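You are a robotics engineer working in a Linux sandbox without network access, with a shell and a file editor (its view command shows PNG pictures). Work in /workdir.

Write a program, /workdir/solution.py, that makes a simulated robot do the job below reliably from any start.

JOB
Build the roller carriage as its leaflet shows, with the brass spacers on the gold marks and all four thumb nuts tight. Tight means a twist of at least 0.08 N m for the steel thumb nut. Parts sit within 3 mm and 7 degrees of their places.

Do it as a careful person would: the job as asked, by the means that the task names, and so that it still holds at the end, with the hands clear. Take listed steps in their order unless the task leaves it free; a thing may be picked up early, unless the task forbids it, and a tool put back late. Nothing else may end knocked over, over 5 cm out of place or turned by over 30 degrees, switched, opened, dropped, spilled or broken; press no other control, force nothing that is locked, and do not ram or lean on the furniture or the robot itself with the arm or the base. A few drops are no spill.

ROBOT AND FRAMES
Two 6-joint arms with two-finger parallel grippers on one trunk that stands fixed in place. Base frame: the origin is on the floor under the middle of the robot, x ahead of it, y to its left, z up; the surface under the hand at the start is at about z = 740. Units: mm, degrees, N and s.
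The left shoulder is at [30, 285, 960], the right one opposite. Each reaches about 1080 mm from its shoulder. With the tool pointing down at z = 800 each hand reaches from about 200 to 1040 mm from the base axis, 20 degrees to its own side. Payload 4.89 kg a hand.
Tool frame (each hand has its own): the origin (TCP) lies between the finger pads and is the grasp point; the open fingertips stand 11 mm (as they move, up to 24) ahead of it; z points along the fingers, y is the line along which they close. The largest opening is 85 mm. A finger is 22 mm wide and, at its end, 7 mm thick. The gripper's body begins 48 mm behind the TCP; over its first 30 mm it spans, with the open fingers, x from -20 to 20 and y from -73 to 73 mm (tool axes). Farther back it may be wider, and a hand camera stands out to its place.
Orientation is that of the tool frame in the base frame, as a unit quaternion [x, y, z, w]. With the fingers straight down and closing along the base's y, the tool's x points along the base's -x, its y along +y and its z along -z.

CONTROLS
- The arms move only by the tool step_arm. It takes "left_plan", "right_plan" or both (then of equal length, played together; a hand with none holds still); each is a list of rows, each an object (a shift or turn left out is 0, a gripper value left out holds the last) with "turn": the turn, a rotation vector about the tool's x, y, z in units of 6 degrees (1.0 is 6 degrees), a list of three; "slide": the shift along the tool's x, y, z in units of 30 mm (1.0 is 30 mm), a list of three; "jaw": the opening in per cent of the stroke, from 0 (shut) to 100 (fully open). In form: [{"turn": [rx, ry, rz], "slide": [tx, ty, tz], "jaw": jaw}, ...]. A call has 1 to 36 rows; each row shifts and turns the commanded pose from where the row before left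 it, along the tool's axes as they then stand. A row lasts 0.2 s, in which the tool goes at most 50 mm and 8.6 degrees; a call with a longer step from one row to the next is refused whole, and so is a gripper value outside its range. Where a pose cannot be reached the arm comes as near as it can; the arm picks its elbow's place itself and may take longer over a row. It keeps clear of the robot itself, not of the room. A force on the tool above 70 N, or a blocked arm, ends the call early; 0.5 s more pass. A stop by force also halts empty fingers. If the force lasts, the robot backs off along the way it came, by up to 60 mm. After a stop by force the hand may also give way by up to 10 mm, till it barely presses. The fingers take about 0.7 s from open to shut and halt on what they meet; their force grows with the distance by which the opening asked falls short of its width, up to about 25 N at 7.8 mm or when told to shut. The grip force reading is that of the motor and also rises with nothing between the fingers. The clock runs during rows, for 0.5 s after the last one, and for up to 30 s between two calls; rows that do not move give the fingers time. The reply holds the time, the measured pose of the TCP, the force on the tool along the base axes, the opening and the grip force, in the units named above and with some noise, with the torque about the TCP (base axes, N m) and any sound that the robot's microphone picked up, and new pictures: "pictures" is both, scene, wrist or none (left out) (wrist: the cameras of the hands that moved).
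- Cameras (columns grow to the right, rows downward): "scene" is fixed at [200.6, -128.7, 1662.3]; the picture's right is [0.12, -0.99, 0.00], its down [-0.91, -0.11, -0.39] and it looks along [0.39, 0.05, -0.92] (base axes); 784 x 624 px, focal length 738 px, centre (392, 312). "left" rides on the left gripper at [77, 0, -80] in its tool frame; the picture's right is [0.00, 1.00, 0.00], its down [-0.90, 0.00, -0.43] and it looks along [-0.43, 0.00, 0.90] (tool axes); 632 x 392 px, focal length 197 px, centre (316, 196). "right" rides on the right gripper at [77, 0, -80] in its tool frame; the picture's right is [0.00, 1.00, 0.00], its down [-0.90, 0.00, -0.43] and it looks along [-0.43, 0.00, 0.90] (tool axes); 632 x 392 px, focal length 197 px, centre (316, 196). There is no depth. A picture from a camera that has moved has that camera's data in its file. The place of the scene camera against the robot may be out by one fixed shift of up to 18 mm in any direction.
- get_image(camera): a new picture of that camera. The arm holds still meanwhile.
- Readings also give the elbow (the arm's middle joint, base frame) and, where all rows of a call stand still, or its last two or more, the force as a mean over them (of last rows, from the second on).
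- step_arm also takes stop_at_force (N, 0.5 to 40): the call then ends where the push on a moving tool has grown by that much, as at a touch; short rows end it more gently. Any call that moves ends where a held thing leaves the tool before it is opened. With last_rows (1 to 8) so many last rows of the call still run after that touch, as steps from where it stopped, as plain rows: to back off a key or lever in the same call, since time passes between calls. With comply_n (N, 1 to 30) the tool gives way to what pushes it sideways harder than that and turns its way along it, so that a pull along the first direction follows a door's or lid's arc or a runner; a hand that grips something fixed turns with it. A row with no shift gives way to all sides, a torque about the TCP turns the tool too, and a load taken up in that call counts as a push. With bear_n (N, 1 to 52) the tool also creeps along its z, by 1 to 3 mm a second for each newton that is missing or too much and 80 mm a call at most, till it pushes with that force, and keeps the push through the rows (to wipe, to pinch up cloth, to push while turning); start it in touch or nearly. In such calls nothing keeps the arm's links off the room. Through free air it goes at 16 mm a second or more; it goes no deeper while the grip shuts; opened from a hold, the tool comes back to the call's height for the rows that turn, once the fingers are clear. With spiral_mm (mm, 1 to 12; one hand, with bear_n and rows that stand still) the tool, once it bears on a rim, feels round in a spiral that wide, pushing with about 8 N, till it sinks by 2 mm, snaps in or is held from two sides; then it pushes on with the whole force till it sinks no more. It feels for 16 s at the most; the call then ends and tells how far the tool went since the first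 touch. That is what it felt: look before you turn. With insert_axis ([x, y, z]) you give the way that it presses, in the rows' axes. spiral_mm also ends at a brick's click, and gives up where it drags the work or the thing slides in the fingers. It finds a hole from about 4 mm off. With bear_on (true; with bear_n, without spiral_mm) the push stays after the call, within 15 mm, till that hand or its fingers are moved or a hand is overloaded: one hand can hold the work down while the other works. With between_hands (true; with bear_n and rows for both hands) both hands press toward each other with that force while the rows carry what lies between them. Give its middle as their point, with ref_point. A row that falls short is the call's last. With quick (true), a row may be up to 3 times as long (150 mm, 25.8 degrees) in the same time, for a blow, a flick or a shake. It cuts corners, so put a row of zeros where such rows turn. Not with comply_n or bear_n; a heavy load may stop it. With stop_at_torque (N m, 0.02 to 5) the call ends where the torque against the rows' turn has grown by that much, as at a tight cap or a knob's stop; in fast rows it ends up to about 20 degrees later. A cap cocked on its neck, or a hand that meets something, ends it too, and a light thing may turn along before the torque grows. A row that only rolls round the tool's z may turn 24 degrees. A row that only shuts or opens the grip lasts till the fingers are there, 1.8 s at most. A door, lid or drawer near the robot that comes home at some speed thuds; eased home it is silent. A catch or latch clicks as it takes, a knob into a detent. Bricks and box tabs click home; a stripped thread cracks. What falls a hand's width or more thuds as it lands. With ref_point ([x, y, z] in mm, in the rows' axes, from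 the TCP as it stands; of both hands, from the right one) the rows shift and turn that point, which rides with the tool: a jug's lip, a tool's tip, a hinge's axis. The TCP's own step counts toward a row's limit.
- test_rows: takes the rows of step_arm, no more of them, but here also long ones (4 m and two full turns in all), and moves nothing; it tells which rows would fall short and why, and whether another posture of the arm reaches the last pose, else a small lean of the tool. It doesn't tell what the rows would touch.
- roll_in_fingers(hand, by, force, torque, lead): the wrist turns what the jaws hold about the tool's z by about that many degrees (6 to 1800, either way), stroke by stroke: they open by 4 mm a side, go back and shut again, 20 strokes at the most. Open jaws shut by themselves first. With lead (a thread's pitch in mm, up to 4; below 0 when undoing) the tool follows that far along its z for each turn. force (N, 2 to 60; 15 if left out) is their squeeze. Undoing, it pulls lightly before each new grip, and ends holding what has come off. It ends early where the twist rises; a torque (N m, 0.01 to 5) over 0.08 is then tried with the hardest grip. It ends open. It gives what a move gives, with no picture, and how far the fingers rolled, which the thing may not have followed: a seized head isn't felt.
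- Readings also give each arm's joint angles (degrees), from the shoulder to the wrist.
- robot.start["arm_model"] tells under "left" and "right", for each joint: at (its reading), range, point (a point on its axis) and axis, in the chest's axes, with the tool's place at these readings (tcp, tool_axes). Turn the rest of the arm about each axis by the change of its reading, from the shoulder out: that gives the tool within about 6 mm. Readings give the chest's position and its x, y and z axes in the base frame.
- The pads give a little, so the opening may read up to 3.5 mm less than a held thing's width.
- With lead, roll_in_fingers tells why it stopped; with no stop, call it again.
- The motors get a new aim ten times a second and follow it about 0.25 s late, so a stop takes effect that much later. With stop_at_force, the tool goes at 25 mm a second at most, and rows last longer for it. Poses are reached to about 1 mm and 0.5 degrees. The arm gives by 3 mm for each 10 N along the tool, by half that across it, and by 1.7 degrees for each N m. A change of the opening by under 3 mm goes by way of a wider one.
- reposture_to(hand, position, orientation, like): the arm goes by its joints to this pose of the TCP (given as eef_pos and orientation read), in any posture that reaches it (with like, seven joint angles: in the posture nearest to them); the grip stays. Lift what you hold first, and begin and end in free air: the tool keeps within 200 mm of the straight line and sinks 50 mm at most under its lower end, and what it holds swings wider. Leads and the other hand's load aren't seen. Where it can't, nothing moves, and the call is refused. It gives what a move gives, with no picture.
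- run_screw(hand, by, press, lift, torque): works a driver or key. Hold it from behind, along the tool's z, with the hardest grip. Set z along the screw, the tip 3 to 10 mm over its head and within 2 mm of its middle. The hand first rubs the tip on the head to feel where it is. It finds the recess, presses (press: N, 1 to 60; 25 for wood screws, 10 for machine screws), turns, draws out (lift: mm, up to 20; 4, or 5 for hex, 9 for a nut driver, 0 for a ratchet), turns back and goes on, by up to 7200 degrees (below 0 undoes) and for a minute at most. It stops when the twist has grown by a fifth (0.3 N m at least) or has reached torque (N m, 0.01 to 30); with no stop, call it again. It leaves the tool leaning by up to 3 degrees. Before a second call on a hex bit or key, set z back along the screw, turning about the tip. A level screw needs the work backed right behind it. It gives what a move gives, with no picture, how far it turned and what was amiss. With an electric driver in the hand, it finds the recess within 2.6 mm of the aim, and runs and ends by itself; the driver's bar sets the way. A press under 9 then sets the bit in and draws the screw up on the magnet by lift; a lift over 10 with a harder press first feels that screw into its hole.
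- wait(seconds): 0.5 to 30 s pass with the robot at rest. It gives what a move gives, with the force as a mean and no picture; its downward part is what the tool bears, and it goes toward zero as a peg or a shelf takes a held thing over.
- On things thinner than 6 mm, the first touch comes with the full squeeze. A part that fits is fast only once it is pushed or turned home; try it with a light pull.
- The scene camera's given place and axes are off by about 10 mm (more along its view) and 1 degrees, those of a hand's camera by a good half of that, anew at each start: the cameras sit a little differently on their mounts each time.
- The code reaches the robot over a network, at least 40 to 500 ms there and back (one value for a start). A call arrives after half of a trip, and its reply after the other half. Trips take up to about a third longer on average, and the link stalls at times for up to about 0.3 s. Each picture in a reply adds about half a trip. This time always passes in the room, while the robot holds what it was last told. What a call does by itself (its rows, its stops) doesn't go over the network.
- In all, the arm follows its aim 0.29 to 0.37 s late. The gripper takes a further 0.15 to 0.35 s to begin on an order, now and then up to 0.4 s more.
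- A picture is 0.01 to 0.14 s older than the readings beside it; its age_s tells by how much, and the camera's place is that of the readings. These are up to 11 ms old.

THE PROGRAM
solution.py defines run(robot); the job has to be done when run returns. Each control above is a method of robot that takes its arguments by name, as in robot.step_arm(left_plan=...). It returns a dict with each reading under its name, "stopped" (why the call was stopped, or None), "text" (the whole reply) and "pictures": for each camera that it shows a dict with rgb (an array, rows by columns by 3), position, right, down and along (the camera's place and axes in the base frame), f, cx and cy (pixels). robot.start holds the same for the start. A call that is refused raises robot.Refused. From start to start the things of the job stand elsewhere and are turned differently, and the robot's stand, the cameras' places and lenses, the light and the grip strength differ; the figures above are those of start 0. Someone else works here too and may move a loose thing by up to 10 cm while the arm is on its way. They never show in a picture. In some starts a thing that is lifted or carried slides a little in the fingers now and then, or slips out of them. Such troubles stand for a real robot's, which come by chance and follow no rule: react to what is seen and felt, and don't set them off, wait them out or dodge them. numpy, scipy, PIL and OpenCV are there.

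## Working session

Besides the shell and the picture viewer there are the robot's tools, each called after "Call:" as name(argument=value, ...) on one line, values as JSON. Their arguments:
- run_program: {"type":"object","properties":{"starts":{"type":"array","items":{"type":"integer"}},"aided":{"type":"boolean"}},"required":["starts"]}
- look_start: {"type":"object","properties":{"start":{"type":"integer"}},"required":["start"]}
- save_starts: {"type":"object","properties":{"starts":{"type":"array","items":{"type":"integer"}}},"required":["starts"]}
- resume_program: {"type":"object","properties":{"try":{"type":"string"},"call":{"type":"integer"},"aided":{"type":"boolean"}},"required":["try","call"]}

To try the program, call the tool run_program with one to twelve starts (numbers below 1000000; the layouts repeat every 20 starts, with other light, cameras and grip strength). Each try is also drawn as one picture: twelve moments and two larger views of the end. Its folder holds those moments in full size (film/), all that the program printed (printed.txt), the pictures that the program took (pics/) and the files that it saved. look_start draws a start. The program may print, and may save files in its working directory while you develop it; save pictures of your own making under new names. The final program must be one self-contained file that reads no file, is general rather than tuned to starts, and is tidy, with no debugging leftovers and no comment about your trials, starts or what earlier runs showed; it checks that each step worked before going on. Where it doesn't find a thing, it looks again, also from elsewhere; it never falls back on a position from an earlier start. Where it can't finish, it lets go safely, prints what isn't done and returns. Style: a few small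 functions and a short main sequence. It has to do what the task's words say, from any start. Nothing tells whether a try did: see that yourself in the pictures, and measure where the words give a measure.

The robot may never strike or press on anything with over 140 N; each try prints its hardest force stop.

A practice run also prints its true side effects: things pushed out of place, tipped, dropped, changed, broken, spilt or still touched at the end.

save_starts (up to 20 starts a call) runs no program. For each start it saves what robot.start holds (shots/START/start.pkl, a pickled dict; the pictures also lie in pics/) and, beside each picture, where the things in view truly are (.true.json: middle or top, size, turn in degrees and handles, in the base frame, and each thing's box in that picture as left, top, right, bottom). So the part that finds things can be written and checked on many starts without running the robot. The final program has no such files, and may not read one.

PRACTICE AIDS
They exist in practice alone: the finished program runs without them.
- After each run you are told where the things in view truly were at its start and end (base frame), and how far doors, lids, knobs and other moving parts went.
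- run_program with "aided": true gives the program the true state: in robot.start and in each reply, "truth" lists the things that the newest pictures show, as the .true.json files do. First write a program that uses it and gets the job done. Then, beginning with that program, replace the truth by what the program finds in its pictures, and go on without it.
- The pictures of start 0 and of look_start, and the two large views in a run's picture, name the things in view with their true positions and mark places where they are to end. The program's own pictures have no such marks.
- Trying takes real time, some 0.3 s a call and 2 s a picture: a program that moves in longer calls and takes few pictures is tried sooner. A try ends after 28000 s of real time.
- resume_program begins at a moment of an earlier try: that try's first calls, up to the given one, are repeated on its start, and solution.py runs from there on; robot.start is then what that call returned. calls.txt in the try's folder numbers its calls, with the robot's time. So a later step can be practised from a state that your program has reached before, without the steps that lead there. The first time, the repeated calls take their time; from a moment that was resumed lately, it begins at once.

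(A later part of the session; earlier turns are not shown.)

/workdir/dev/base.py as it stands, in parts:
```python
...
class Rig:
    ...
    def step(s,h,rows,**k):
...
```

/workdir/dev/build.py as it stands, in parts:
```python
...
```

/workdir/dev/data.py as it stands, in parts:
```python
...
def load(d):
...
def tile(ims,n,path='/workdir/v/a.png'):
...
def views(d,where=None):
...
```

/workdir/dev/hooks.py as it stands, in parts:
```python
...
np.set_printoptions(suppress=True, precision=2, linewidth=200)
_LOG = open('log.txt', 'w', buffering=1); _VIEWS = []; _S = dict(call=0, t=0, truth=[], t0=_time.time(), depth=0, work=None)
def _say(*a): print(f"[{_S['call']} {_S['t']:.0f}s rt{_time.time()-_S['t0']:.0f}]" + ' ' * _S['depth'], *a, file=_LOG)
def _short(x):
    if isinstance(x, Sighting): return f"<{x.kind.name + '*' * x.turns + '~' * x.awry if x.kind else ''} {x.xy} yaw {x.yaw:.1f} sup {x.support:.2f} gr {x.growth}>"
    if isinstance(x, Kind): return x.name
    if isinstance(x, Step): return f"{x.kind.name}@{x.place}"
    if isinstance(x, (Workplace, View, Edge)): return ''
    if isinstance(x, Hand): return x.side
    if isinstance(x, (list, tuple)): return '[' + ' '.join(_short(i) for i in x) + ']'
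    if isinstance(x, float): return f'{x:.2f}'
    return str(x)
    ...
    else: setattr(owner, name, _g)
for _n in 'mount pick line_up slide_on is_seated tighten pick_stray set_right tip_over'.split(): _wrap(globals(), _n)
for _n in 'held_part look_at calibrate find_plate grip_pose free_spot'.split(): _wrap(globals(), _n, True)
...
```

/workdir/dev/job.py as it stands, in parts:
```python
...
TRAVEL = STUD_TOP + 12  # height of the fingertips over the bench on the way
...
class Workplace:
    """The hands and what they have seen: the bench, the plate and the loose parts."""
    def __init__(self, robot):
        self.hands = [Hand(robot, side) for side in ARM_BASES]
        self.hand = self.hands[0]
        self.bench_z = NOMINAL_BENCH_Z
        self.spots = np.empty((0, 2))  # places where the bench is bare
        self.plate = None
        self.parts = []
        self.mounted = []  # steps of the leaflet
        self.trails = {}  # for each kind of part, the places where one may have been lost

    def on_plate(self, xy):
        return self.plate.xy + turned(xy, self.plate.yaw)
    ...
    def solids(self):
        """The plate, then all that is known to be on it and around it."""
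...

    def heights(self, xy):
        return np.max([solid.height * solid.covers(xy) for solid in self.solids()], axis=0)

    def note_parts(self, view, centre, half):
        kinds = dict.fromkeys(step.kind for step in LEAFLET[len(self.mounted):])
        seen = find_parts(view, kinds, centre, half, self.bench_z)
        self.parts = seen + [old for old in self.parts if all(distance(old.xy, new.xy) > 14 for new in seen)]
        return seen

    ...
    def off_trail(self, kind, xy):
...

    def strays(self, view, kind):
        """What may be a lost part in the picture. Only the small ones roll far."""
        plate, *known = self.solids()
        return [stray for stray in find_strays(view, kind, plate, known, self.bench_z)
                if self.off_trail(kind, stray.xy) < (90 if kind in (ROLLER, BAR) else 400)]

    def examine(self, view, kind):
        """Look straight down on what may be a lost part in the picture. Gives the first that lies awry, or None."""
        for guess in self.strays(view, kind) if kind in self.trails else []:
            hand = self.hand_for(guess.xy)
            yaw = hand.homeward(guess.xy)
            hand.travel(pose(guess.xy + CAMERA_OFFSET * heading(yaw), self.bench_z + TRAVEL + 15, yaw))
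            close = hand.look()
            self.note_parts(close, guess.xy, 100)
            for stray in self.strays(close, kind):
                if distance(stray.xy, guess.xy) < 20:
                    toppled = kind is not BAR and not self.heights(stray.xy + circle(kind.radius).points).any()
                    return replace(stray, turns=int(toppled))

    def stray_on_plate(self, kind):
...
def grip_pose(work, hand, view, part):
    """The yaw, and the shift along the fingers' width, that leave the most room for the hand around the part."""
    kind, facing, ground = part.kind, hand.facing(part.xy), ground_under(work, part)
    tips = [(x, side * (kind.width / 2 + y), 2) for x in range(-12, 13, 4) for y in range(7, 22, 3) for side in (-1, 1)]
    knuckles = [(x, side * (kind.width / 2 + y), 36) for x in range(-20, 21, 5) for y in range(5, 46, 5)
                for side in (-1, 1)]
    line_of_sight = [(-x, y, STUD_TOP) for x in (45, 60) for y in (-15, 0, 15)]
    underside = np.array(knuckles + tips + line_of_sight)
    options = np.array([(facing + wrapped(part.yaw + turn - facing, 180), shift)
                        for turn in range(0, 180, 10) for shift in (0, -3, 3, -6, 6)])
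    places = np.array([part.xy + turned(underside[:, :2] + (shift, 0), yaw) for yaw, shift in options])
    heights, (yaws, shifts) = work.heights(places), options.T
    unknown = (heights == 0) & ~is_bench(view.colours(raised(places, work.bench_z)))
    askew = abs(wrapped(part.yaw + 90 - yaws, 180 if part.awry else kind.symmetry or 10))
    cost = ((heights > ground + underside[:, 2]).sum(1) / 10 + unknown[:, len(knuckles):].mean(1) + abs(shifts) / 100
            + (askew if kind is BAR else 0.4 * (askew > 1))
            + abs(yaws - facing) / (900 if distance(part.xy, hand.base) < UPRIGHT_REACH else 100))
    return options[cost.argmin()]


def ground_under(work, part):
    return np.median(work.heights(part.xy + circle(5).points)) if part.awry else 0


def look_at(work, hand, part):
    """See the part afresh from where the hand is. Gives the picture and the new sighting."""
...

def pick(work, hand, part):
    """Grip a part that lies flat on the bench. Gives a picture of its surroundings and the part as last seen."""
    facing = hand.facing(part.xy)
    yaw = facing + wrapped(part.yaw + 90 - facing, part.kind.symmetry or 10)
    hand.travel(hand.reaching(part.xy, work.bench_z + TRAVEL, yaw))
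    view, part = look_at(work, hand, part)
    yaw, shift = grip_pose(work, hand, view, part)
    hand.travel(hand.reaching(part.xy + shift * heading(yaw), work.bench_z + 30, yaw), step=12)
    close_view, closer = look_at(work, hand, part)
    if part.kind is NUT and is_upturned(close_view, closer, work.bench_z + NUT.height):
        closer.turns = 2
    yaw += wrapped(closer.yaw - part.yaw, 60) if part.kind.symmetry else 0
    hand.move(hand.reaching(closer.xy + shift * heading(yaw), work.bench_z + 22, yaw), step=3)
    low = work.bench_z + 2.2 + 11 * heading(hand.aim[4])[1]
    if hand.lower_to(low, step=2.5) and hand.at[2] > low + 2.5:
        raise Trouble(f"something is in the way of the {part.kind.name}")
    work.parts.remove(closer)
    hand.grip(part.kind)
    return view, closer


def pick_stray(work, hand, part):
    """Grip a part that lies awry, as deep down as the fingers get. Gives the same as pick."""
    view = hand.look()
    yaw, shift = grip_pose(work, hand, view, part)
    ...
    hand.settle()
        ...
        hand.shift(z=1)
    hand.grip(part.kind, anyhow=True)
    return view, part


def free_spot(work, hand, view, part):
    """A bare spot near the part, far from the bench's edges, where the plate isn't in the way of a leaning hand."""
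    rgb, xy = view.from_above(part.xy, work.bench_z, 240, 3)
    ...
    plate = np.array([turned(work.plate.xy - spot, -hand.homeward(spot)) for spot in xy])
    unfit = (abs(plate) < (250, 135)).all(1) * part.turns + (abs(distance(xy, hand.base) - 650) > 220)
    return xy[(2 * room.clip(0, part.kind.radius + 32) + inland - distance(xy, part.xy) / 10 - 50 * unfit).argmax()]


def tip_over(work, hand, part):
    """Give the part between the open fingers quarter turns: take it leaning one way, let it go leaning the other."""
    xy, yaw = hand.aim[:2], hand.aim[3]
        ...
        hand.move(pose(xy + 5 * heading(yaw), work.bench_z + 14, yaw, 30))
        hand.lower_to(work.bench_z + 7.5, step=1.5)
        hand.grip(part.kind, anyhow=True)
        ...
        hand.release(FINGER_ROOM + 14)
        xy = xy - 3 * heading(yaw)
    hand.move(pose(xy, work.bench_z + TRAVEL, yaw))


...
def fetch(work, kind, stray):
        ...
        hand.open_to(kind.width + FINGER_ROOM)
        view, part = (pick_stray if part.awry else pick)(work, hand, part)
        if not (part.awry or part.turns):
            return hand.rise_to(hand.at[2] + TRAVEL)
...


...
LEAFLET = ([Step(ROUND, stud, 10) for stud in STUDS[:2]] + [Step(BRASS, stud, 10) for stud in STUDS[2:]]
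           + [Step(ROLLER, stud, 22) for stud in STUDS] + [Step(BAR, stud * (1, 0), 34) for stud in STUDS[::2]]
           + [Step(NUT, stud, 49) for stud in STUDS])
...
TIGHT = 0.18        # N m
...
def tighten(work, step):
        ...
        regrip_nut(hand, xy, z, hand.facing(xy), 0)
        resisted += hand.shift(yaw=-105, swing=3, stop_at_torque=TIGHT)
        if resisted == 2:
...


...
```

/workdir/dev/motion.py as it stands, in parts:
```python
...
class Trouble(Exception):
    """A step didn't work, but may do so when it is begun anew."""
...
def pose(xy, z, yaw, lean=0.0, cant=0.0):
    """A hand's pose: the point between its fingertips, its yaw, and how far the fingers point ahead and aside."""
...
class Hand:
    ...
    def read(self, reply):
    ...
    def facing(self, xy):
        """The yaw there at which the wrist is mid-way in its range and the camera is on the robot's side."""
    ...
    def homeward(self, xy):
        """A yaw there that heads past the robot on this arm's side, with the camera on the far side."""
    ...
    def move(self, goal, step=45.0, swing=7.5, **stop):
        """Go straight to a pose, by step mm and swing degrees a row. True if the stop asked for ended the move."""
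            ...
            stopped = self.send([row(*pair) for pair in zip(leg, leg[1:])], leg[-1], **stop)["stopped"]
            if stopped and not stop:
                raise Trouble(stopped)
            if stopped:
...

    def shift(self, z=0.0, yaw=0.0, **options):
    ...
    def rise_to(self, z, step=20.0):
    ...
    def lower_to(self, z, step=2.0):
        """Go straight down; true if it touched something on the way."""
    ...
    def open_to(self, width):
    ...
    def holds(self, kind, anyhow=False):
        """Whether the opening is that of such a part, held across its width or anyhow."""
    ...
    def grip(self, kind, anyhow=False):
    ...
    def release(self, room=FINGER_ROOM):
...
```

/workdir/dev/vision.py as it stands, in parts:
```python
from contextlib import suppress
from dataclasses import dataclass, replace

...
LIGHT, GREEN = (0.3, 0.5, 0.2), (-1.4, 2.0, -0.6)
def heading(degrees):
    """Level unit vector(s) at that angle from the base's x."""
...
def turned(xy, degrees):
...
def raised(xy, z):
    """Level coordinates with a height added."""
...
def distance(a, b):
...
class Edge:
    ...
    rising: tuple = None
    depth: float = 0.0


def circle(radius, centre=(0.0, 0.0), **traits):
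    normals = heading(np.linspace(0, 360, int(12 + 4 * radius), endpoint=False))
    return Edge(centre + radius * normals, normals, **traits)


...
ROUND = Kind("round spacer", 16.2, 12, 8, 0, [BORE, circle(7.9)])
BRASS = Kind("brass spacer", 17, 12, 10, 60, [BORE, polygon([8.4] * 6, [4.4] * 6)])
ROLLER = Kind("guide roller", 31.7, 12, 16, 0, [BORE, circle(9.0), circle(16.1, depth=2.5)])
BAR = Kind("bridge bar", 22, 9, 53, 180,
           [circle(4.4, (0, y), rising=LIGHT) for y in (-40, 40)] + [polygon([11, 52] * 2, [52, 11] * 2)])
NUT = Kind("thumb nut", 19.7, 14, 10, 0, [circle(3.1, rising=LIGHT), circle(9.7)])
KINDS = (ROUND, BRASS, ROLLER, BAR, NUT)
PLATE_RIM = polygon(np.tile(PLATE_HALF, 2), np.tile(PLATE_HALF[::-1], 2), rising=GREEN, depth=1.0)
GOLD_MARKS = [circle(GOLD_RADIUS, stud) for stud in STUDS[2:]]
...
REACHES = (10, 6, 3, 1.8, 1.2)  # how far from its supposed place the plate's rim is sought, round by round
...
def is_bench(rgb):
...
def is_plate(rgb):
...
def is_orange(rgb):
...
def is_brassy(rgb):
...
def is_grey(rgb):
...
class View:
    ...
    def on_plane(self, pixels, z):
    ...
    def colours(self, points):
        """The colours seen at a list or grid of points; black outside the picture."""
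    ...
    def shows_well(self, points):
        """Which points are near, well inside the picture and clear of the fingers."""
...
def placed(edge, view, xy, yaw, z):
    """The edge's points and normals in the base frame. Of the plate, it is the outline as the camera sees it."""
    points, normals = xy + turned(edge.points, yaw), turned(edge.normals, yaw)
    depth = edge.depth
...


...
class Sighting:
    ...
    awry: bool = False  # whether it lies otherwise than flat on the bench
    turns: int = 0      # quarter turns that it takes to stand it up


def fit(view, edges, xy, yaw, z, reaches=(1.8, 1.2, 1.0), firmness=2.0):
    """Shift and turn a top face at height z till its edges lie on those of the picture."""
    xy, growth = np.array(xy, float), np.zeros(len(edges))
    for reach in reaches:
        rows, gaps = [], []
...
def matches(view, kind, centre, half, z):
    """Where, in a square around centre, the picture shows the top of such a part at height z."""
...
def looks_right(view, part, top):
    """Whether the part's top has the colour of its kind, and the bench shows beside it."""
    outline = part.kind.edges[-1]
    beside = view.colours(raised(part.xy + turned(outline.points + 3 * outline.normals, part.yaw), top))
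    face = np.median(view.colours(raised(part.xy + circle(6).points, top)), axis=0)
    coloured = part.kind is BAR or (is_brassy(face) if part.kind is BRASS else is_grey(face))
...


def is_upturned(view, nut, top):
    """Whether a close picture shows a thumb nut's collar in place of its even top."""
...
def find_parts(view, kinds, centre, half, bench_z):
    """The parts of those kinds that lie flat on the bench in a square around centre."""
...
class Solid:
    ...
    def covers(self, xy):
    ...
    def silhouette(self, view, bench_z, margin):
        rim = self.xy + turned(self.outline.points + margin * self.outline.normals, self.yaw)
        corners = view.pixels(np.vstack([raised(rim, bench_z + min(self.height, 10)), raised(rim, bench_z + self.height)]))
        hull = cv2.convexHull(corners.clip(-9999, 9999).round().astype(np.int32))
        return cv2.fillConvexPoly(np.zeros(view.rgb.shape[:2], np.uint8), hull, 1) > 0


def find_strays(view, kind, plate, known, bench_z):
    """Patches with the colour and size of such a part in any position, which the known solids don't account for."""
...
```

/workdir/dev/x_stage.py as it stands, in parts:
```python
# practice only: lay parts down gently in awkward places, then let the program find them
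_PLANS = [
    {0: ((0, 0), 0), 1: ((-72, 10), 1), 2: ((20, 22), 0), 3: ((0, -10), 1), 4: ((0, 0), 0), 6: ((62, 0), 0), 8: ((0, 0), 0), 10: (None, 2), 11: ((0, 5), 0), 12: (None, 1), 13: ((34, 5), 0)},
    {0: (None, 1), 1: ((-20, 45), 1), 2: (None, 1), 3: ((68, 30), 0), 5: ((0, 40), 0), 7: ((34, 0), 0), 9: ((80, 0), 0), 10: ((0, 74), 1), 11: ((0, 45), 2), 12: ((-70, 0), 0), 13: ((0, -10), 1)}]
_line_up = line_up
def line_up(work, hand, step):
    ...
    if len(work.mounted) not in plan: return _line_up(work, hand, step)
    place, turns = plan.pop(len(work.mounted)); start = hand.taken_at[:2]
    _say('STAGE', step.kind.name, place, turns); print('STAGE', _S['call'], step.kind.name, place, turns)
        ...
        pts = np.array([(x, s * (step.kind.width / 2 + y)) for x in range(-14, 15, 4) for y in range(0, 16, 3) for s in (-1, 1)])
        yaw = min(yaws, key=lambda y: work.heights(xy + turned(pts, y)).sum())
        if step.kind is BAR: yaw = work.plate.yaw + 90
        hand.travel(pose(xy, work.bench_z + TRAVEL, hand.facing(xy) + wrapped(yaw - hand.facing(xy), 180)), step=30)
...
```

View /workdir/v/a.png

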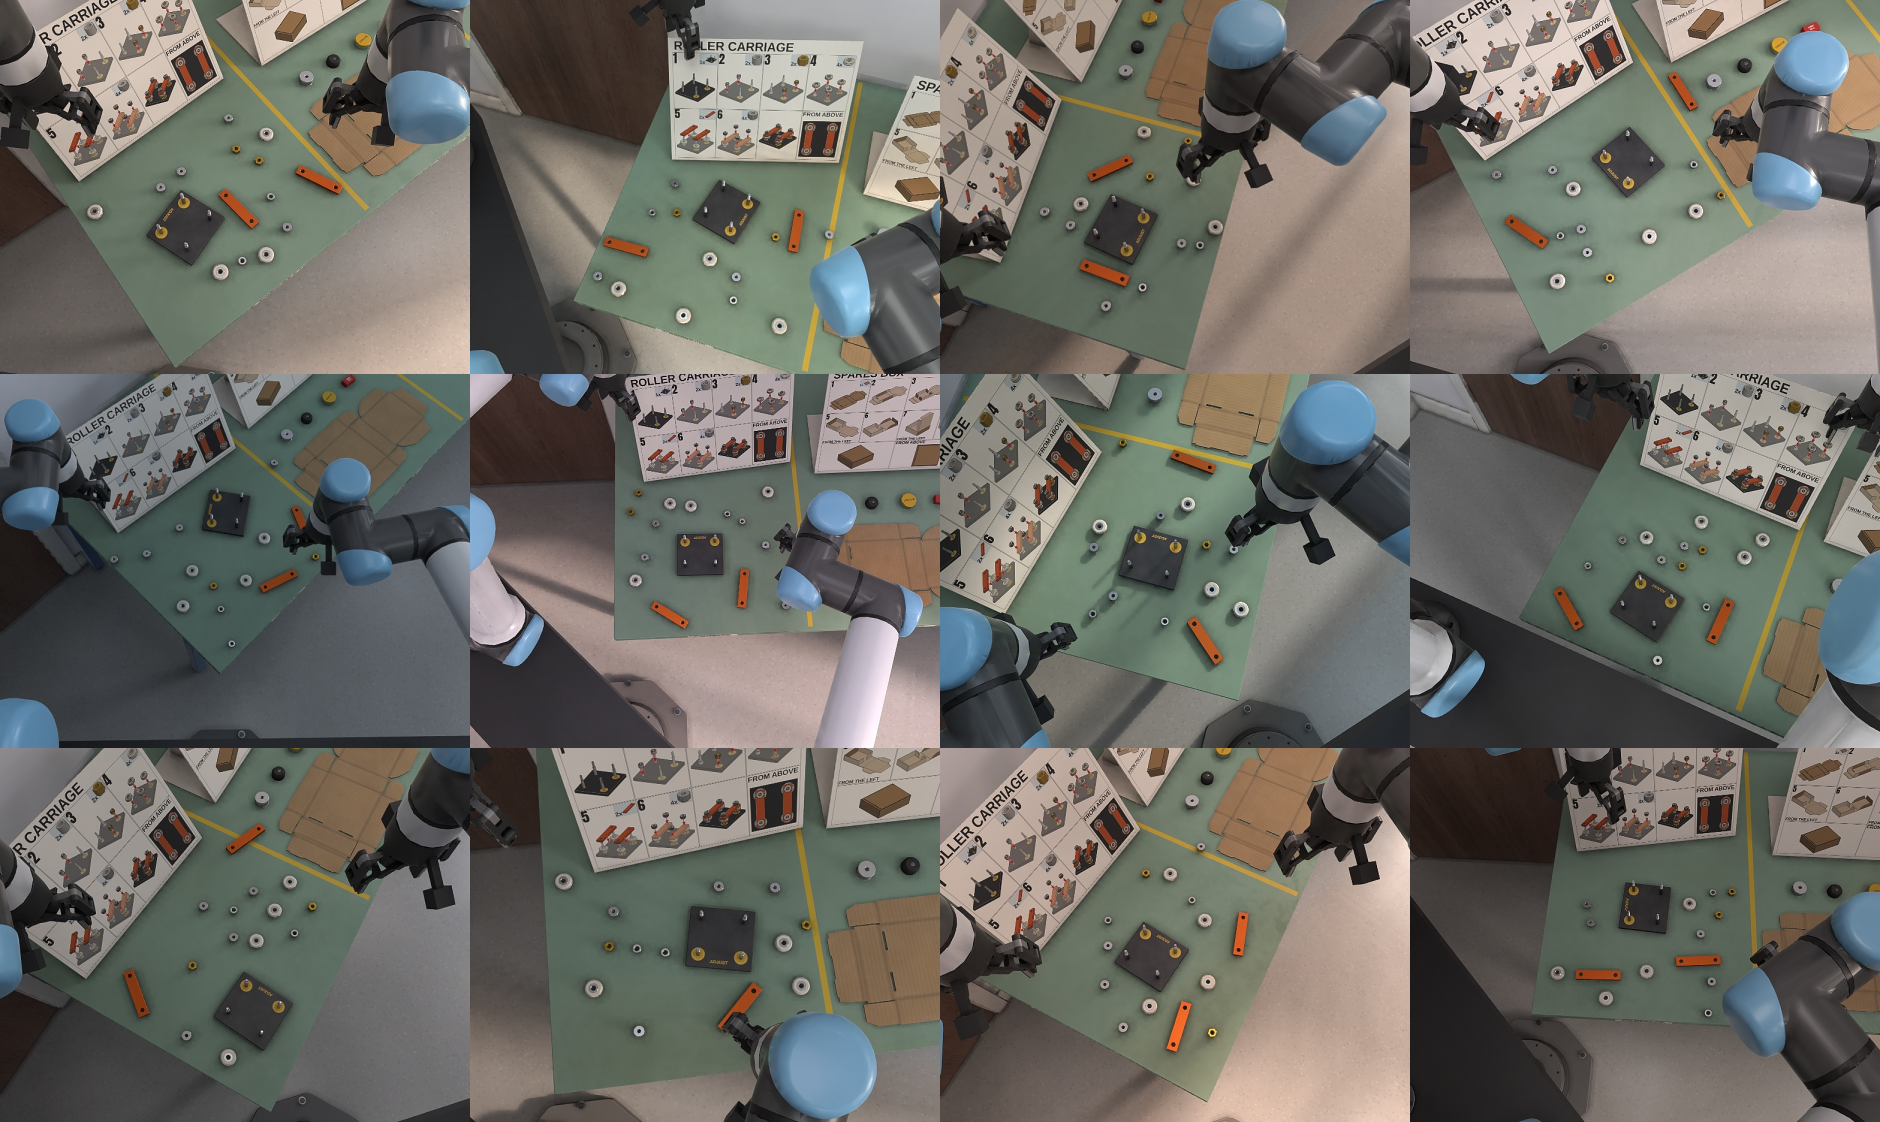

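```bash
cd /workdir && python3 - <<'E'
def rep(a,b):
    global s
    assert s.count(a)==1,(s.count(a),a)
    s=s.replace(a,b)
p='dev/vision.py'; s=open(p).read()
s=s[:s.index('def find_strays')]+'''def heights(solids, xy):
    return np.max([solid.height * solid.covers(xy) for solid in solids], axis=0)


def loose_patches(view, kind, solids, bench_z):
    """The pixels of each patch in that kind's colour that lies amid bench or plate and is none of the known solids."""
    plate, *known = solids
    free, ground = np.ones(view.rgb.shape[:2], bool), is_bench(view.rgb) | plate.silhouette(view, bench_z, 0)
    for solid in known:
        ground |= (shape := solid.silhouette(view, bench_z, 1.5))
        if (solid.outline is BAR.edges[-1]) == (kind is BAR):
            free &= ~shape
    light = view.rgb @ LIGHT
    black = light[plate.silhouette(view, bench_z, -3) & free & is_plate(view.rgb)]
    grey = is_grey(view.rgb) & (light > 1.3 * (np.percentile(black, 80) if len(black) else 45))
    coloured = {BAR: is_orange(view.rgb), BRASS: is_brassy(view.rgb)}.get(kind, grey)
    patches, count = ndimage.label(ndimage.binary_opening(ndimage.binary_fill_holes(coloured & free), iterations=2))
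    for patch in (patches == label + 1 for label in range(count)):
        if ground[ndimage.binary_dilation(patch, iterations=6) & ~patch].mean() > 0.4:
            yield np.argwhere(patch)[:, ::-1]


def find_strays(view, kind, solids, bench_z):
    """Patches with the colour and size of such a part in any position, on the bench or on top of the solids."""
    strays = []
    for pixels in loose_patches(view, kind, solids, bench_z):
        for ground in sorted({0, *(solid.height for solid in solids)}, reverse=True):
            spread = view.on_plane(pixels, bench_z + ground + 10)
            if np.median(heights(solids, spread[::7])) >= ground:
                break
        xy, sides, yaw = cv2.minAreaRect(spread.astype(np.float32))
        middle = raised(xy, bench_z + ground + 10)
        slant = np.linalg.norm(view.eye - middle) / (view.eye - middle)[2]
        longest = (1.05 * np.hypot(2 * kind.radius, kind.height) + 1) * slant * (1.25 if kind is BAR else 1)
        if view.shows_well(middle) and min(sides) > 8 and 1.2 * kind.radius < max(sides) < longest:
            yaw += 90 * ((sides[0] < sides[1]) != (kind is BAR))
            toppled = min(sides) < (kind.width + kind.height + 1) / 2
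            strays.append(Sighting(middle[:2], yaw, 0, np.sort(sides), kind, True, ground, int(toppled)))
    return strays
'''
rep('''    turns: int = 0      # quarter''','''    ground: float = 0   # height of what it lies on
    turns: int = 0      # quarter''')
open(p,'w').write(s)

p='dev/motion.py'; s=open(p).read()
rep('''            if stopped and not stop:
''','''            if stopped and "left the tool" in stopped:  # late news of a loss that is already known
                return self.move(goal, step, swing, **stop)
            if stopped and not stop:
''')
open(p,'w').write(s)

p='dev/job.py'; s=open(p).read()
rep('''    def heights(self, xy):
        return np.max([solid.height * solid.covers(xy) for solid in self.solids()], axis=0)

''','''    def misses_at(self, xy):
        return sum(distance(xy, miss) < 10 for miss in self.misses)

''')
rep('''may have been lost
''','''may have been lost
        self.misses = []  # where the hand has gone for a part in vain since it last got one
''')
rep('''    def note_parts(self, view, centre, half):
''','''    def note_parts(self, view, centre, half):
        """Remember the flat parts in the picture, but none that leans on the plate or has been missed twice."""
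''')
rep('''        seen = find_parts(view, kinds, centre, half, self.bench_z)
''','''        seen = [part for part in find_parts(view, kinds, centre, half, self.bench_z)
                if self.misses_at(part.xy) < 2 and not self.solids()[0].covers(part.rim(-3)).any()]
''')
rep('''        plate, *known = self.solids()
        return [stray for stray in find_strays(view, kind, plate, known, self.bench_z)
                if self.off_trail(kind, stray.xy) < (90 if kind in (ROLLER, BAR) else 400)]
''','''        return [stray for stray in find_strays(view, kind, self.solids(), self.bench_z)
                if self.off_trail(kind, stray.xy) < (90 if kind in (ROLLER, BAR) else 400)
                and self.misses_at(stray.xy) < 5]
''')
rep('''                if distance(stray.xy, guess.xy) < 20:
                    toppled = kind is not BAR and not self.heights(stray.xy + circle(kind.radius).points).any()
                    return replace(stray, turns=int(toppled))
''','''                if distance(stray.xy, guess.xy) < 30:
                    return stray
''')
rep('''    kind, facing, ground = part.kind, hand.facing(part.xy), ground_under(work, part)
''','''    kind, facing = part.kind, hand.facing(part.xy)
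''')
rep('''    heights, (yaws, shifts) = work.heights(places), options.T
    unknown = (heights == 0) &''','''    below, (yaws, shifts) = heights(work.solids(), places), options.T
    unknown = (below == 0) &''')
rep("((heights > ground + underside","((below > part.ground + underside")
rep('''def ground_under(work, part):
    return np.median(work.heights(part.xy + circle(5).points)) if part.awry else 0


''','')
rep("ground_under(work, part)","part.ground")
rep('''def pick(work, hand, part):
''','''def drag_free(work, hand, view, part):
    """Press the shut fingers on a part that they can't get around, and draw it to where there is more room."""
    way = max(circle(25).points, key=lambda way: is_bench(view.colours(raised(part.rim(20) + way, work.bench_z))).sum())
    hand.rise_to(work.bench_z + 25)
    hand.open_to(0)
    hand.lower_to(work.bench_z + 2)
    hand.shift(z=-1.5)
    hand.move(hand.aim + pose(way, 0, 0), step=3)


def pick(work, hand, part):
''')
rep('''        raise Trouble(f"something is in the way of the {part.kind.name}")''','''        drag_free(work, hand, view, closer)
        raise Trouble(f"something was in the way of the {part.kind.name}")''')
rep('''        view, part = (pick_stray if part.awry else pick)(work, hand, part)
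''','''        work.misses.append(part.xy)
        view, part = (pick_stray if part.awry else pick)(work, hand, part)
        work.misses.clear()
''')
rep("        closer.turns = 2\n","        closer.xy, closer.turns = fit(close_view, UPTURNED_NUT, closer.xy, 0, work.bench_z + NUT.height, REACHES[2:]).xy, 2\n")
rep("hand.lower_to(work.bench_z + 7.5, step=1.5)","hand.lower_to(work.bench_z + 6.5, step=1.5)")
rep('''        xy = xy - 3 * heading(yaw)
    hand.move(pose(xy, work.bench_z + TRAVEL, yaw))
''','''        xy = xy - 3 * heading(yaw)
''')
rep('''    tip_over(work, hand, part)
''','''    if part.kind is BAR:  # brush over it, in case it stands on edge
        hand.rise_to(work.bench_z + 15)
        hand.move(hand.aim + pose(25 * heading(hand.aim[3] + 90), 0, 0), step=4)
    else:
        tip_over(work, hand, part)
    hand.move(pose(hand.aim, work.bench_z + TRAVEL, hand.aim[3]))
''')
rep('''    unfit = (abs(plate) < (250, 135)).all(1) * part.turns + (abs(distance(xy, hand.base) - 650) > 220)
''','''    behind = np.array([distance(spot - 130 * heading(hand.homeward(spot)), work.spots).min() for spot in xy])
    cramped = (abs(plate) < (250, 135)).all(1) | (behind > 40)
    unfit = (cramped & (part.turns > 0)) | (abs(distance(xy, hand.base) - 630) > 200)
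''')
rep("where the plate isn't in the way of a leaning hand","where nothing is in the way of a leaning hand")
rep("resisted += hand.shift(yaw=-105, swing=3, stop_at_torque=TIGHT)","resisted += hand.shift(yaw=-105, swing=3, stop_at_torque=TIGHT) and hand.holds(NUT)")
open(p,'w').write(s)

p='dev/vision.py'; s=open(p).read()
rep('''to stand it up


def fit(''','''to stand it up

    def rim(self, margin):
        return self.kind.edges[-1].around(self.xy, self.yaw, margin)


def fit(''')
rep('''    depth: float = 0.0

''','''    depth: float = 0.0

    def around(self, xy, yaw, margin=0.0):
        """Its points in the base frame, moved outward by margin."""
        return xy + turned(self.points + margin * self.normals, yaw)

''')
rep("points, normals = xy + turned(edge.points, yaw), turned","points, normals = edge.around(xy, yaw), turned")
rep('''    outline = part.kind.edges[-1]
    beside = view.colours(raised(part.xy + turned(outline.points + 3 * outline.normals, part.yaw), top))
''','''    beside = view.colours(raised(part.rim(3), top))
''')
rep('''        rim = self.xy + turned(self.outline.points + margin * self.outline.normals, self.yaw)
        corners = view.pixels(np.vstack([raised(rim, bench_z + min(self.height, 10)), raised(rim, bench_z + self.height)]))
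''','''        rim = self.outline.around(self.xy, self.yaw, margin)
        corners = view.pixels(np.vstack([raised(rim, bench_z + z) for z in (min(self.height, 10), self.height)]))
''')
rep("KINDS = (ROUND, BRASS, ROLLER, BAR, NUT)\n","UPTURNED_NUT = [circle(3.3, rising=LIGHT), circle(9.7, depth=5.5)]\n")
rep("from dataclasses import dataclass, replace","from dataclasses import dataclass")
open(p,'w').write(s)
p='dev/hooks.py'; s=open(p).read()
rep("_LOG = open","KINDS = (ROUND, BRASS, ROLLER, BAR, NUT)\n_LOG = open")
rep("gr {x.growth}>","gr {x.growth}{' on %d' % x.ground if x.awry else ''}>")
rep("pick_stray set_right","drag_free pick_stray set_right")
open(p,'w').write(s)
E
sed -i 's/work.heights(xy + turned(pts, y))/heights(work.solids(), xy + turned(pts, y))/' dev/x_stage.py
python3 dev/build.py hooks x_notight x_stage
cat > dev/t16.py <<'E'
from data import *; from vision import *; import vision, os
np.set_printoptions(suppress=True, precision=1, linewidth=220)
S=pickle.load(open('/tmp/nuts.pkl','rb'))
for s in S:
    if not(s[2]>90 and s[3]): continue
    v=s[0]; top=s[4]+14
    m=max(matches(v,NUT,s[1],6,top),key=lambda m:m.support)
    print(round(s[6][2]),turned(m.xy-s[1][:2],-s[6][3]),*[turned(fit(v,e,m.xy,0,top,REACHES[2:]).xy-s[1][:2],-s[6][3]) for e in (UPTURNED_NUT,[circle(9.7,depth=9)],[circle(3.3,rising=LIGHT)],[circle(3.3,rising=LIGHT),circle(5.9),circle(9.7,depth=5.5)])])
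E
python3 dev/t16.py
```

```text
unused: []
1167 lines
811 [-2.2  0. ] [0.5 0.3] [ 1.2 -0.1] [-0.5 -0.2] [0.5 0.2]
769 [-2.9  0.4] [0.5 0.6] [-2.3  0.4] [-0.2  0.3] [-1.8 -0.3]
810 [-2.1  0.2] [0.4 0.3] [1.1 0.6] [-0.4  0. ] [0.3 0.4]
769 [-2.9  0.1] [0.4 0.3] [-1.8  0.2] [-0.5  0.2] [-0.3  0.3]
811 [-1.6  0.3] [0.9 0.2] [0.6 0.3] [0.5 0.2] [0.9 0.2]
812 [-1.9  0.2] [ 0.5 -0. ] [-1.9  0.6] [-0.3  0. ] [0.2 0. ]
811 [-2.2  0.2] [-0.1 -0.3] [ 0.6 -0.3] [-0.4 -0.2] [-0.4 -0.2]
813 [-1.8  0.2] [0.4 0.1] [-1.7  0.3] [-0.   0.2] [0.3 0.1]
771 [-2.5  0.2] [ 0.7 -0. ] [-2.   0.3] [-0.1  0.1] [ 0.1 -0.1]
```

```bash
cd /workdir && python3 - <<'E'
def rep(a,b):
    global s
    assert s.count(a)==1,(s.count(a),a)
    s=s.replace(a,b)
p='dev/vision.py'; s=open(p).read()
rep("UPTURNED_NUT = [circle(3.3, rising=LIGHT), circle(9.7, depth=5.5)]\n","")
open(p,'w').write(s)
p='dev/job.py'; s=open(p).read()
rep('''    if part.kind is NUT and is_upturned(close_view, closer, work.bench_z + NUT.height):
        closer.xy, closer.turns = fit(close_view, UPTURNED_NUT, closer.xy, 0, work.bench_z + NUT.height, REACHES[2:]).xy, 2
''','''    if part.kind is NUT and is_upturned(close_view, closer, top := work.bench_z + NUT.height):
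        closer.xy, closer.turns = fit(close_view, NUT.edges[:1], closer.xy, 0, top, REACHES[2:]).xy, 2
''')
open(p,'w').write(s)
E
cat > dev/t18.py <<'E'
# stray finder on logged views: for all kinds that are still loose
from data import *; from job import *; import sys,time
np.set_printoptions(suppress=True, precision=1, linewidth=220)
K=(ROUND, BRASS, ROLLER, BAR, NUT); T=[]
for r in sys.argv[1:]:
    for e in views(r,lambda e:e['mount'] is not None and e['taken_at'] is None and e['step'] and set(e['stack'])&{'examine','search','stray_on_plate'}):
        w=Workplace.__new__(Workplace); w.plate=Sighting(*e['plate'],0,None); w.mounted=LEAFLET[:e['mounted']]; w.bench_z=e['bench_z']; w.misses=[]
        w.parts=[Sighting(xy,yaw,0,None,K[k]) for k,xy,yaw in e['parts']]; v=e['view']
        w.note_parts(v,v.eye,100 if 'examine' in e['stack'] else 260)
        kind=LEAFLET[e['mounted']].kind; t0=time.time(); S=find_strays(v,kind,w.solids(),w.bench_z); T.append(time.time()-t0)
        out=[]
        for s in S:
            t=min(e['truth'] or [dict(name='-',centre=[0,0,0])],key=lambda t:distance(t['centre'],s.xy)-20*(kind.name in t['name']))
            out.append(f"{s.xy} {s.growth} on {s.ground} t{s.turns} -> {t['name'][-6:]} d{distance(t['centre'],s.xy):.0f} z{t['centre'][2]-740:.0f} tilt {t.get('tilt')}")
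        if out or 'examine' in e['stack']: print(e['call'],kind.name[:5],'EX' if 'examine' in e['stack'] else '  ',*out,sep=' | ')
print(np.percentile(T,[50,100]))
E
python3 dev/t18.py 019_start0 019_start1
```

```text
51 | round |    | [485.9   4.4] [14.4 14.9] on 10.0 t1 -> spacer d0 z16 tilt 0
54 | round | EX | [485.4   4.3] [15.2 15.8] on 10.0 t0 -> spacer d1 z16 tilt 0
146 | round | EX
186 | brass |    | [475.8  31.9] [16.8 20.3] on 10.0 t0 -> spacer d1 z16 tilt 0
189 | brass | EX | [475.3  32.8] [18.4 18.9] on 10.0 t0 -> spacer d0 z16 tilt 0
257 | brass |    | [497.    1.2] [18.8 20.3] on 10.0 t0 -> spacer d1 z16 tilt 180
260 | brass | EX | [496.3   1.4] [18.8 20.3] on 10.0 t0 -> spacer d0 z16 tilt 180
313 | guide |    | [487.1   5.7] [31.  32.1] on 10.0 t0 -> roller d0 z16 tilt 0
316 | guide | EX | [486.7   5.7] [31.5 31.8] on 10.0 t0 -> roller d0 z16 tilt 0
383 | guide |    | [514.7  64.3] [28.1 31.4] on 0 t0 -> roller d0 z12 tilt 33
386 | guide | EX | [514.5  63.3] [30.8 33. ] on 0 t0 -> roller d1 z12 tilt 33
411 | guide |    | [517.3  64.5] [28.5 29.6] on 0 t0 -> roller d2 z12 tilt 32
414 | guide | EX | [514.4  63.4] [31.  32.5] on 0 t0 -> roller d1 z12 tilt 32
422 | guide |    | [516.1  64.3] [26.5 32.6] on 0 t0 -> roller d1 z12 tilt 32
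425 | guide | EX | [513.9  63.9] [30.9 32.5] on 0 t0 -> roller d1 z12 tilt 32
433 | guide |    | [516.8  65.1] [28.5 29.6] on 0 t0 -> roller d2 z12 tilt 32
436 | guide | EX | [513.9  63.6] [30.9 32.8] on 0 t0 -> roller d1 z12 tilt 32
444 | guide |    | [516.5  64.6] [30.1 30.2] on 0 t0 -> roller d2 z12 tilt 32
447 | guide | EX | [514.4  63.5] [30.3 32.4] on 0 t0 -> roller d1 z12 tilt 32
470 | bridg |    | [488.    4.3] [ 25.  105.6] on 10.0 t0 -> ge bar d0 z14 tilt 0
473 | bridg | EX | [488.1   4.2] [ 23.9 105.2] on 10.0 t0 -> ge bar d0 z14 tilt 0
599 | thumb |    | [481.9   5.5] [18.7 18.8] on 10.0 t0 -> - d482 z-740 tilt None
602 | thumb | EX | [481.6   5.4] [19.2 19.8] on 10.0 t0 -> - d482 z-740 tilt None
688 | thumb |    | [660.2 -65.8] [13.7 16.8] on 0 t1 -> mb nut d1 z10 tilt 90 | [705.  66.] [15.4 19.5] on 0 t1 -> mb nut d4 z10 tilt 90
691 | thumb | EX | [658.8 -66.4] [13.9 18.3] on 0 t1 -> mb nut d0 z10 tilt 90
713 | thumb |    | [703.7  67.1] [14.4 17.6] on 0 t1 -> mb nut d5 z10 tilt 90
716 | thumb | EX | [703.6  61.9] [14.6 18.6] on 0 t1 -> mb nut d1 z10 tilt 90
784 | thumb |    | [513.   71.5] [20.6 33.5] on 0 t0 -> roller d7 z12 tilt 31
787 | thumb | EX
819 | thumb |    | [497.2  43.4] [ 9.6 17.2] on 43 t1 -> mb nut d4 z46 tilt 7 | [513.6  71.3] [19.8 31. ] on 0 t0 -> roller d6 z12 tilt 30
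822 | thumb | EX | [492.9  41.3] [18.4 19. ] on 43 t0 -> mb nut d1 z46 tilt 7
824 | thumb | EX | [493.9  41.7] [17.7 19.6] on 43 t0 -> mb nut d1 z46 tilt 7
829 | thumb |    | [493.2  41.7] [18.4 18.9] on 43 t0 -> mb nut d1 z46 tilt 7
832 | thumb | EX | [494.9  40.6] [15.3 19. ] on 43 t1 -> mb nut d1 z46 tilt 7
844 | thumb |    | [497.2  43.6] [ 9.8 17.4] on 43 t1 -> mb nut d4 z46 tilt 7
847 | thumb | EX | [493.4  41.4] [18.3 19.2] on 43 t0 -> mb nut d1 z46 tilt 7 | [529.8 -22.2] [ 8.4 22.2] on 10.0 t1 -> mb nut d30 z56 tilt 0
854 | thumb |    | [492.8  41.8] [18.4 19. ] on 43 t0 -> mb nut d1 z46 tilt 7
857 | thumb | EX | [495.1  40.6] [14.9 19.3] on 43 t1 -> mb nut d1 z46 tilt 7
890 | thumb | EX
892 | thumb | EX
913 | thumb | EX | [493.3  41.2] [18.2 19.1] on 43 t0 -> mb nut d1 z46 tilt 7
919 | thumb |    | [496.6  43.5] [ 9.7 17.6] on 43 t1 -> mb nut d4 z46 tilt 7 | [512.6  71.9] [19.8 30.1] on 0 t0 -> roller d7 z12 tilt 30
922 | thumb | EX | [493.1  41.3] [18.9 19.1] on 43 t0 -> mb nut d1 z46 tilt 7 | [529.4 -22.8] [ 8.3 19.8] on 10.0 t1 -> mb nut d29 z56 tilt 0
924 | thumb | EX | [493.4  41.3] [18.6 18.9] on 43 t0 -> mb nut d1 z46 tilt 7
929 | thumb |    | [493.3  41.7] [18.5 18.6] on 43 t0 -> mb nut d1 z46 tilt 7
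932 | thumb | EX | [495.  41.] [15.9 19.2] on 43 t1 -> mb nut d1 z46 tilt 7
954 | thumb |    | [495.   43.6] [18.1 24. ] on 43 t0 -> mb nut d3 z46 tilt 7
961 | thumb |    | [497.1  43.5] [10.5 17.6] on 43 t1 -> mb nut d4 z46 tilt 7 | [513.4  71.4] [19.7 31.6] on 0 t0 -> roller d7 z12 tilt 30
964 | thumb | EX | [493.6  41.5] [18.4 19. ] on 43 t0 -> mb nut d1 z46 tilt 7 | [531.5 -20.9] [ 8.  18.8] on 10.0 t1 -> mb nut d32 z56 tilt 0
966 | thumb | EX | [493.5  41. ] [17.4 19.1] on 43 t0 -> mb nut d0 z46 tilt 7
992 | thumb |    | [493.3  41.6] [18.5 18.8] on 43 t0 -> mb nut d1 z46 tilt 7
995 | thumb | EX | [493.7  41.3] [18.  18.8] on 43 t0 -> mb nut d0 z46 tilt 7
1010 | thumb |    | [513.8  71.3] [20.1 32.3] on 0 t0 -> roller d6 z12 tilt 30
1013 | thumb | EX
80 | round |    | [463.7 -91.5] [11.8 12.6] on 0 t1 -> spacer d2 z8 tilt 90
83 | round | EX | [463.5 -93. ] [12.1 12.6] on 0 t1 -> spacer d1 z8 tilt 90
191 | round | EX | [820.8  38.1] [12. 13.] on 0 t1 -> spacer d1 z8 tilt 90
203 | round |    | [821.1  42.9] [13.2 14.5] on 0 t1 -> spacer d5 z8 tilt 90
208 | round | EX | [822.   37.8] [12.3 13.8] on 0 t1 -> spacer d0 z8 tilt 90
305 | brass |    | [ 650.3 -213.6] [13.9 19.2] on 0 t1 -> spacer d1 z8 tilt 90
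308 | brass | EX
353 | brass |    | [669.3 -38.1] [19.8 22.3] on 0 t0 -> spacer d0 z10 tilt 39
356 | brass | EX | [669.2 -38. ] [20.4 22.6] on 0 t0 -> spacer d0 z10 tilt 39
382 | brass |    | [820.1 -70.5] [18.9 21.2] on 0 t0 -> spacer d2 z8 tilt 90
385 | brass | EX | [821.1 -71.4] [13.6 18.7] on 0 t1 -> spacer d1 z8 tilt 90
401 | brass |    | [811.2  56. ] [15.1 24.5] on 0 t0 -> spacer d0 z8 tilt 90
406 | brass | EX | [811.3  56.1] [13.9 19.3] on 0 t1 -> spacer d0 z8 tilt 90
485 | guide |    | [644.  28.] [30.6 31.9] on 10.0 t0 -> roller d0 z16 tilt 0
488 | guide | EX | [644.2  27.8] [31.6 32.1] on 10.0 t0 -> roller d0 z16 tilt 0
554 | guide |    | [626.7 -22.8] [30.8 32.9] on 10.0 t0 -> roller d1 z16 tilt 0
557 | guide | EX | [626.3 -23. ] [31.9 32. ] on 10.0 t0 -> roller d1 z16 tilt 0
634 | bridg | EX
709 | thumb |    | [677.1  45.9] [14.7 16.6] on 0 t1 -> mb nut d3 z10 tilt 90
712 | thumb | EX | [675.2  43.9] [14.4 17.1] on 0 t1 -> mb nut d2 z10 tilt 90
862 | thumb | EX | [463.1  70.4] [17.7 18.3] on 0 t0 -> mb nut d1 z7 tilt 180
982 | thumb |    | [603.   8.] [15.5 18.8] on 10.0 t1 -> mb nut d1 z20 tilt 90
985 | thumb | EX | [602.9   7.6] [15.1 20. ] on 10.0 t1 -> mb nut d1 z20 tilt 90
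1000 | thumb |    | [457.4 -17.7] [12.8 16.5] on 0 t1 -> mb nut d1 z10 tilt 90
1003 | thumb | EX | [458.4 -18.7] [13.6 16.8] on 0 t1 -> mb nut d1 z10 tilt 90
[0.2 0.5]
```

```bash
cd /workdir && cat > dev/t19.py <<'E'
from data import *; from job import *; import sys,time
K=(ROUND, BRASS, ROLLER, BAR, NUT); ims=[]
for a in sys.argv[1:]:
    r,c=a.split(':')
    for e in views(r,lambda e:e['call']==int(c)):
        w=Workplace.__new__(Workplace); w.plate=Sighting(*e['plate'],0,None); w.mounted=LEAFLET[:e['mounted']]; w.bench_z=e['bench_z']; w.misses=[]
        w.parts=[Sighting(xy,yaw,0,None,K[k]) for k,xy,yaw in e['parts']]; v=e['view']
        print([(p.kind.name,p.xy.round(),round(p.support,2)) for p in w.note_parts(v,v.eye,100 if 'examine' in e['stack'] else 260)])
        im=v.rgb.copy()
        for px in loose_patches(v,LEAFLET[e['mounted']].kind,w.solids(),w.bench_z): im[px[:,1],px[:,0],1]*=0.3
        ims.append(cv2.resize(im[:260,130:500],None,fx=1.6,fy=1.6))
tile(ims,min(len(ims),3))
E
python3 dev/t19.py 019_start0:847 019_start1:308
```

```text
[]
[('thumb nut', array([ 550., -145.]), np.float64(0.94)), ('guide roller', array([ 580., -277.]), np.float64(0.81)), ('brass spacer', array([ 652., -214.]), np.float64(0.56))]
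```

View /workdir/v/a.png

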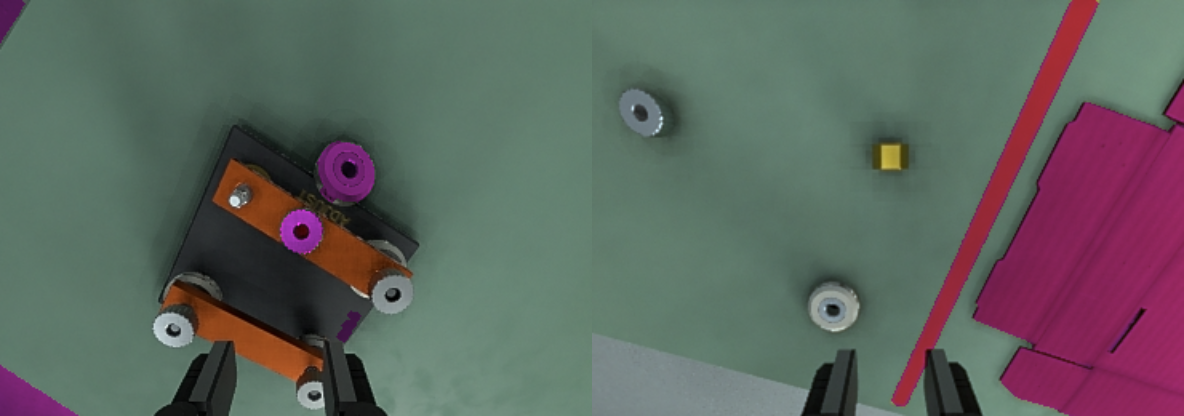

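```bash
cd /workdir && python3 - <<'E'
def rep(a,b):
    global s
    assert s.count(a)==1,(s.count(a),a)
    s=s.replace(a,b)
p='dev/vision.py'; s=open(p).read()
rep("min(sides) > 8 and","min(sides) > 0.8 * kind.height and")
rep("(kind.width + kind.height + 1) / 2","(kind.width + kind.height) / 2")
open(p,'w').write(s)
p='dev/job.py'; s=open(p).read()
rep('''    hand.grip(part.kind, anyhow=True)
    return view, part
''','''    hand.grip(part.kind, anyhow=True)
    if hand.shift(z=6, step=0.6, stop_at_force=3):
        hand.release()
        raise Trouble(f"what looked like a {part.kind.name} isn't loose")
    return view, part
''')
open(p,'w').write(s)
p='dev/x_stage.py'; s=open(p).read()
a=s.index('_PLANS = ['); b=s.index('_line_up = line_up')
s=s[:a]+'''_PLANS = [
    {1: ((0, 66), 0), 7: ((62, 0), 0), 8: ((0, 5), 0, 70), 9: ((75, 0), 0), 13: ((34, 5), 0)},
    {3: ((34, 24), 0), 6: ((-34, 18), 0), 7: ((0, -68), 0), 8: ((0, 85), 0, 20), 9: ((66, 5), 0, 30), 12: ((48, -10), 0), 13: ((0, 42), 0)}]
'''+s[b:]
rep("place, turns = plan.pop(len(work.mounted));","place, turns, *ang = plan.pop(len(work.mounted));")
rep("if step.kind is BAR: yaw = work.plate.yaw + 90","if step.kind is BAR: yaw = work.plate.yaw + 90 + sum(ang)")
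rep("> 550","> 600")
open(p,'w').write(s)
E
python3 dev/build.py hooks x_notight x_stage
```

```text
unused: []
1169 lines
```

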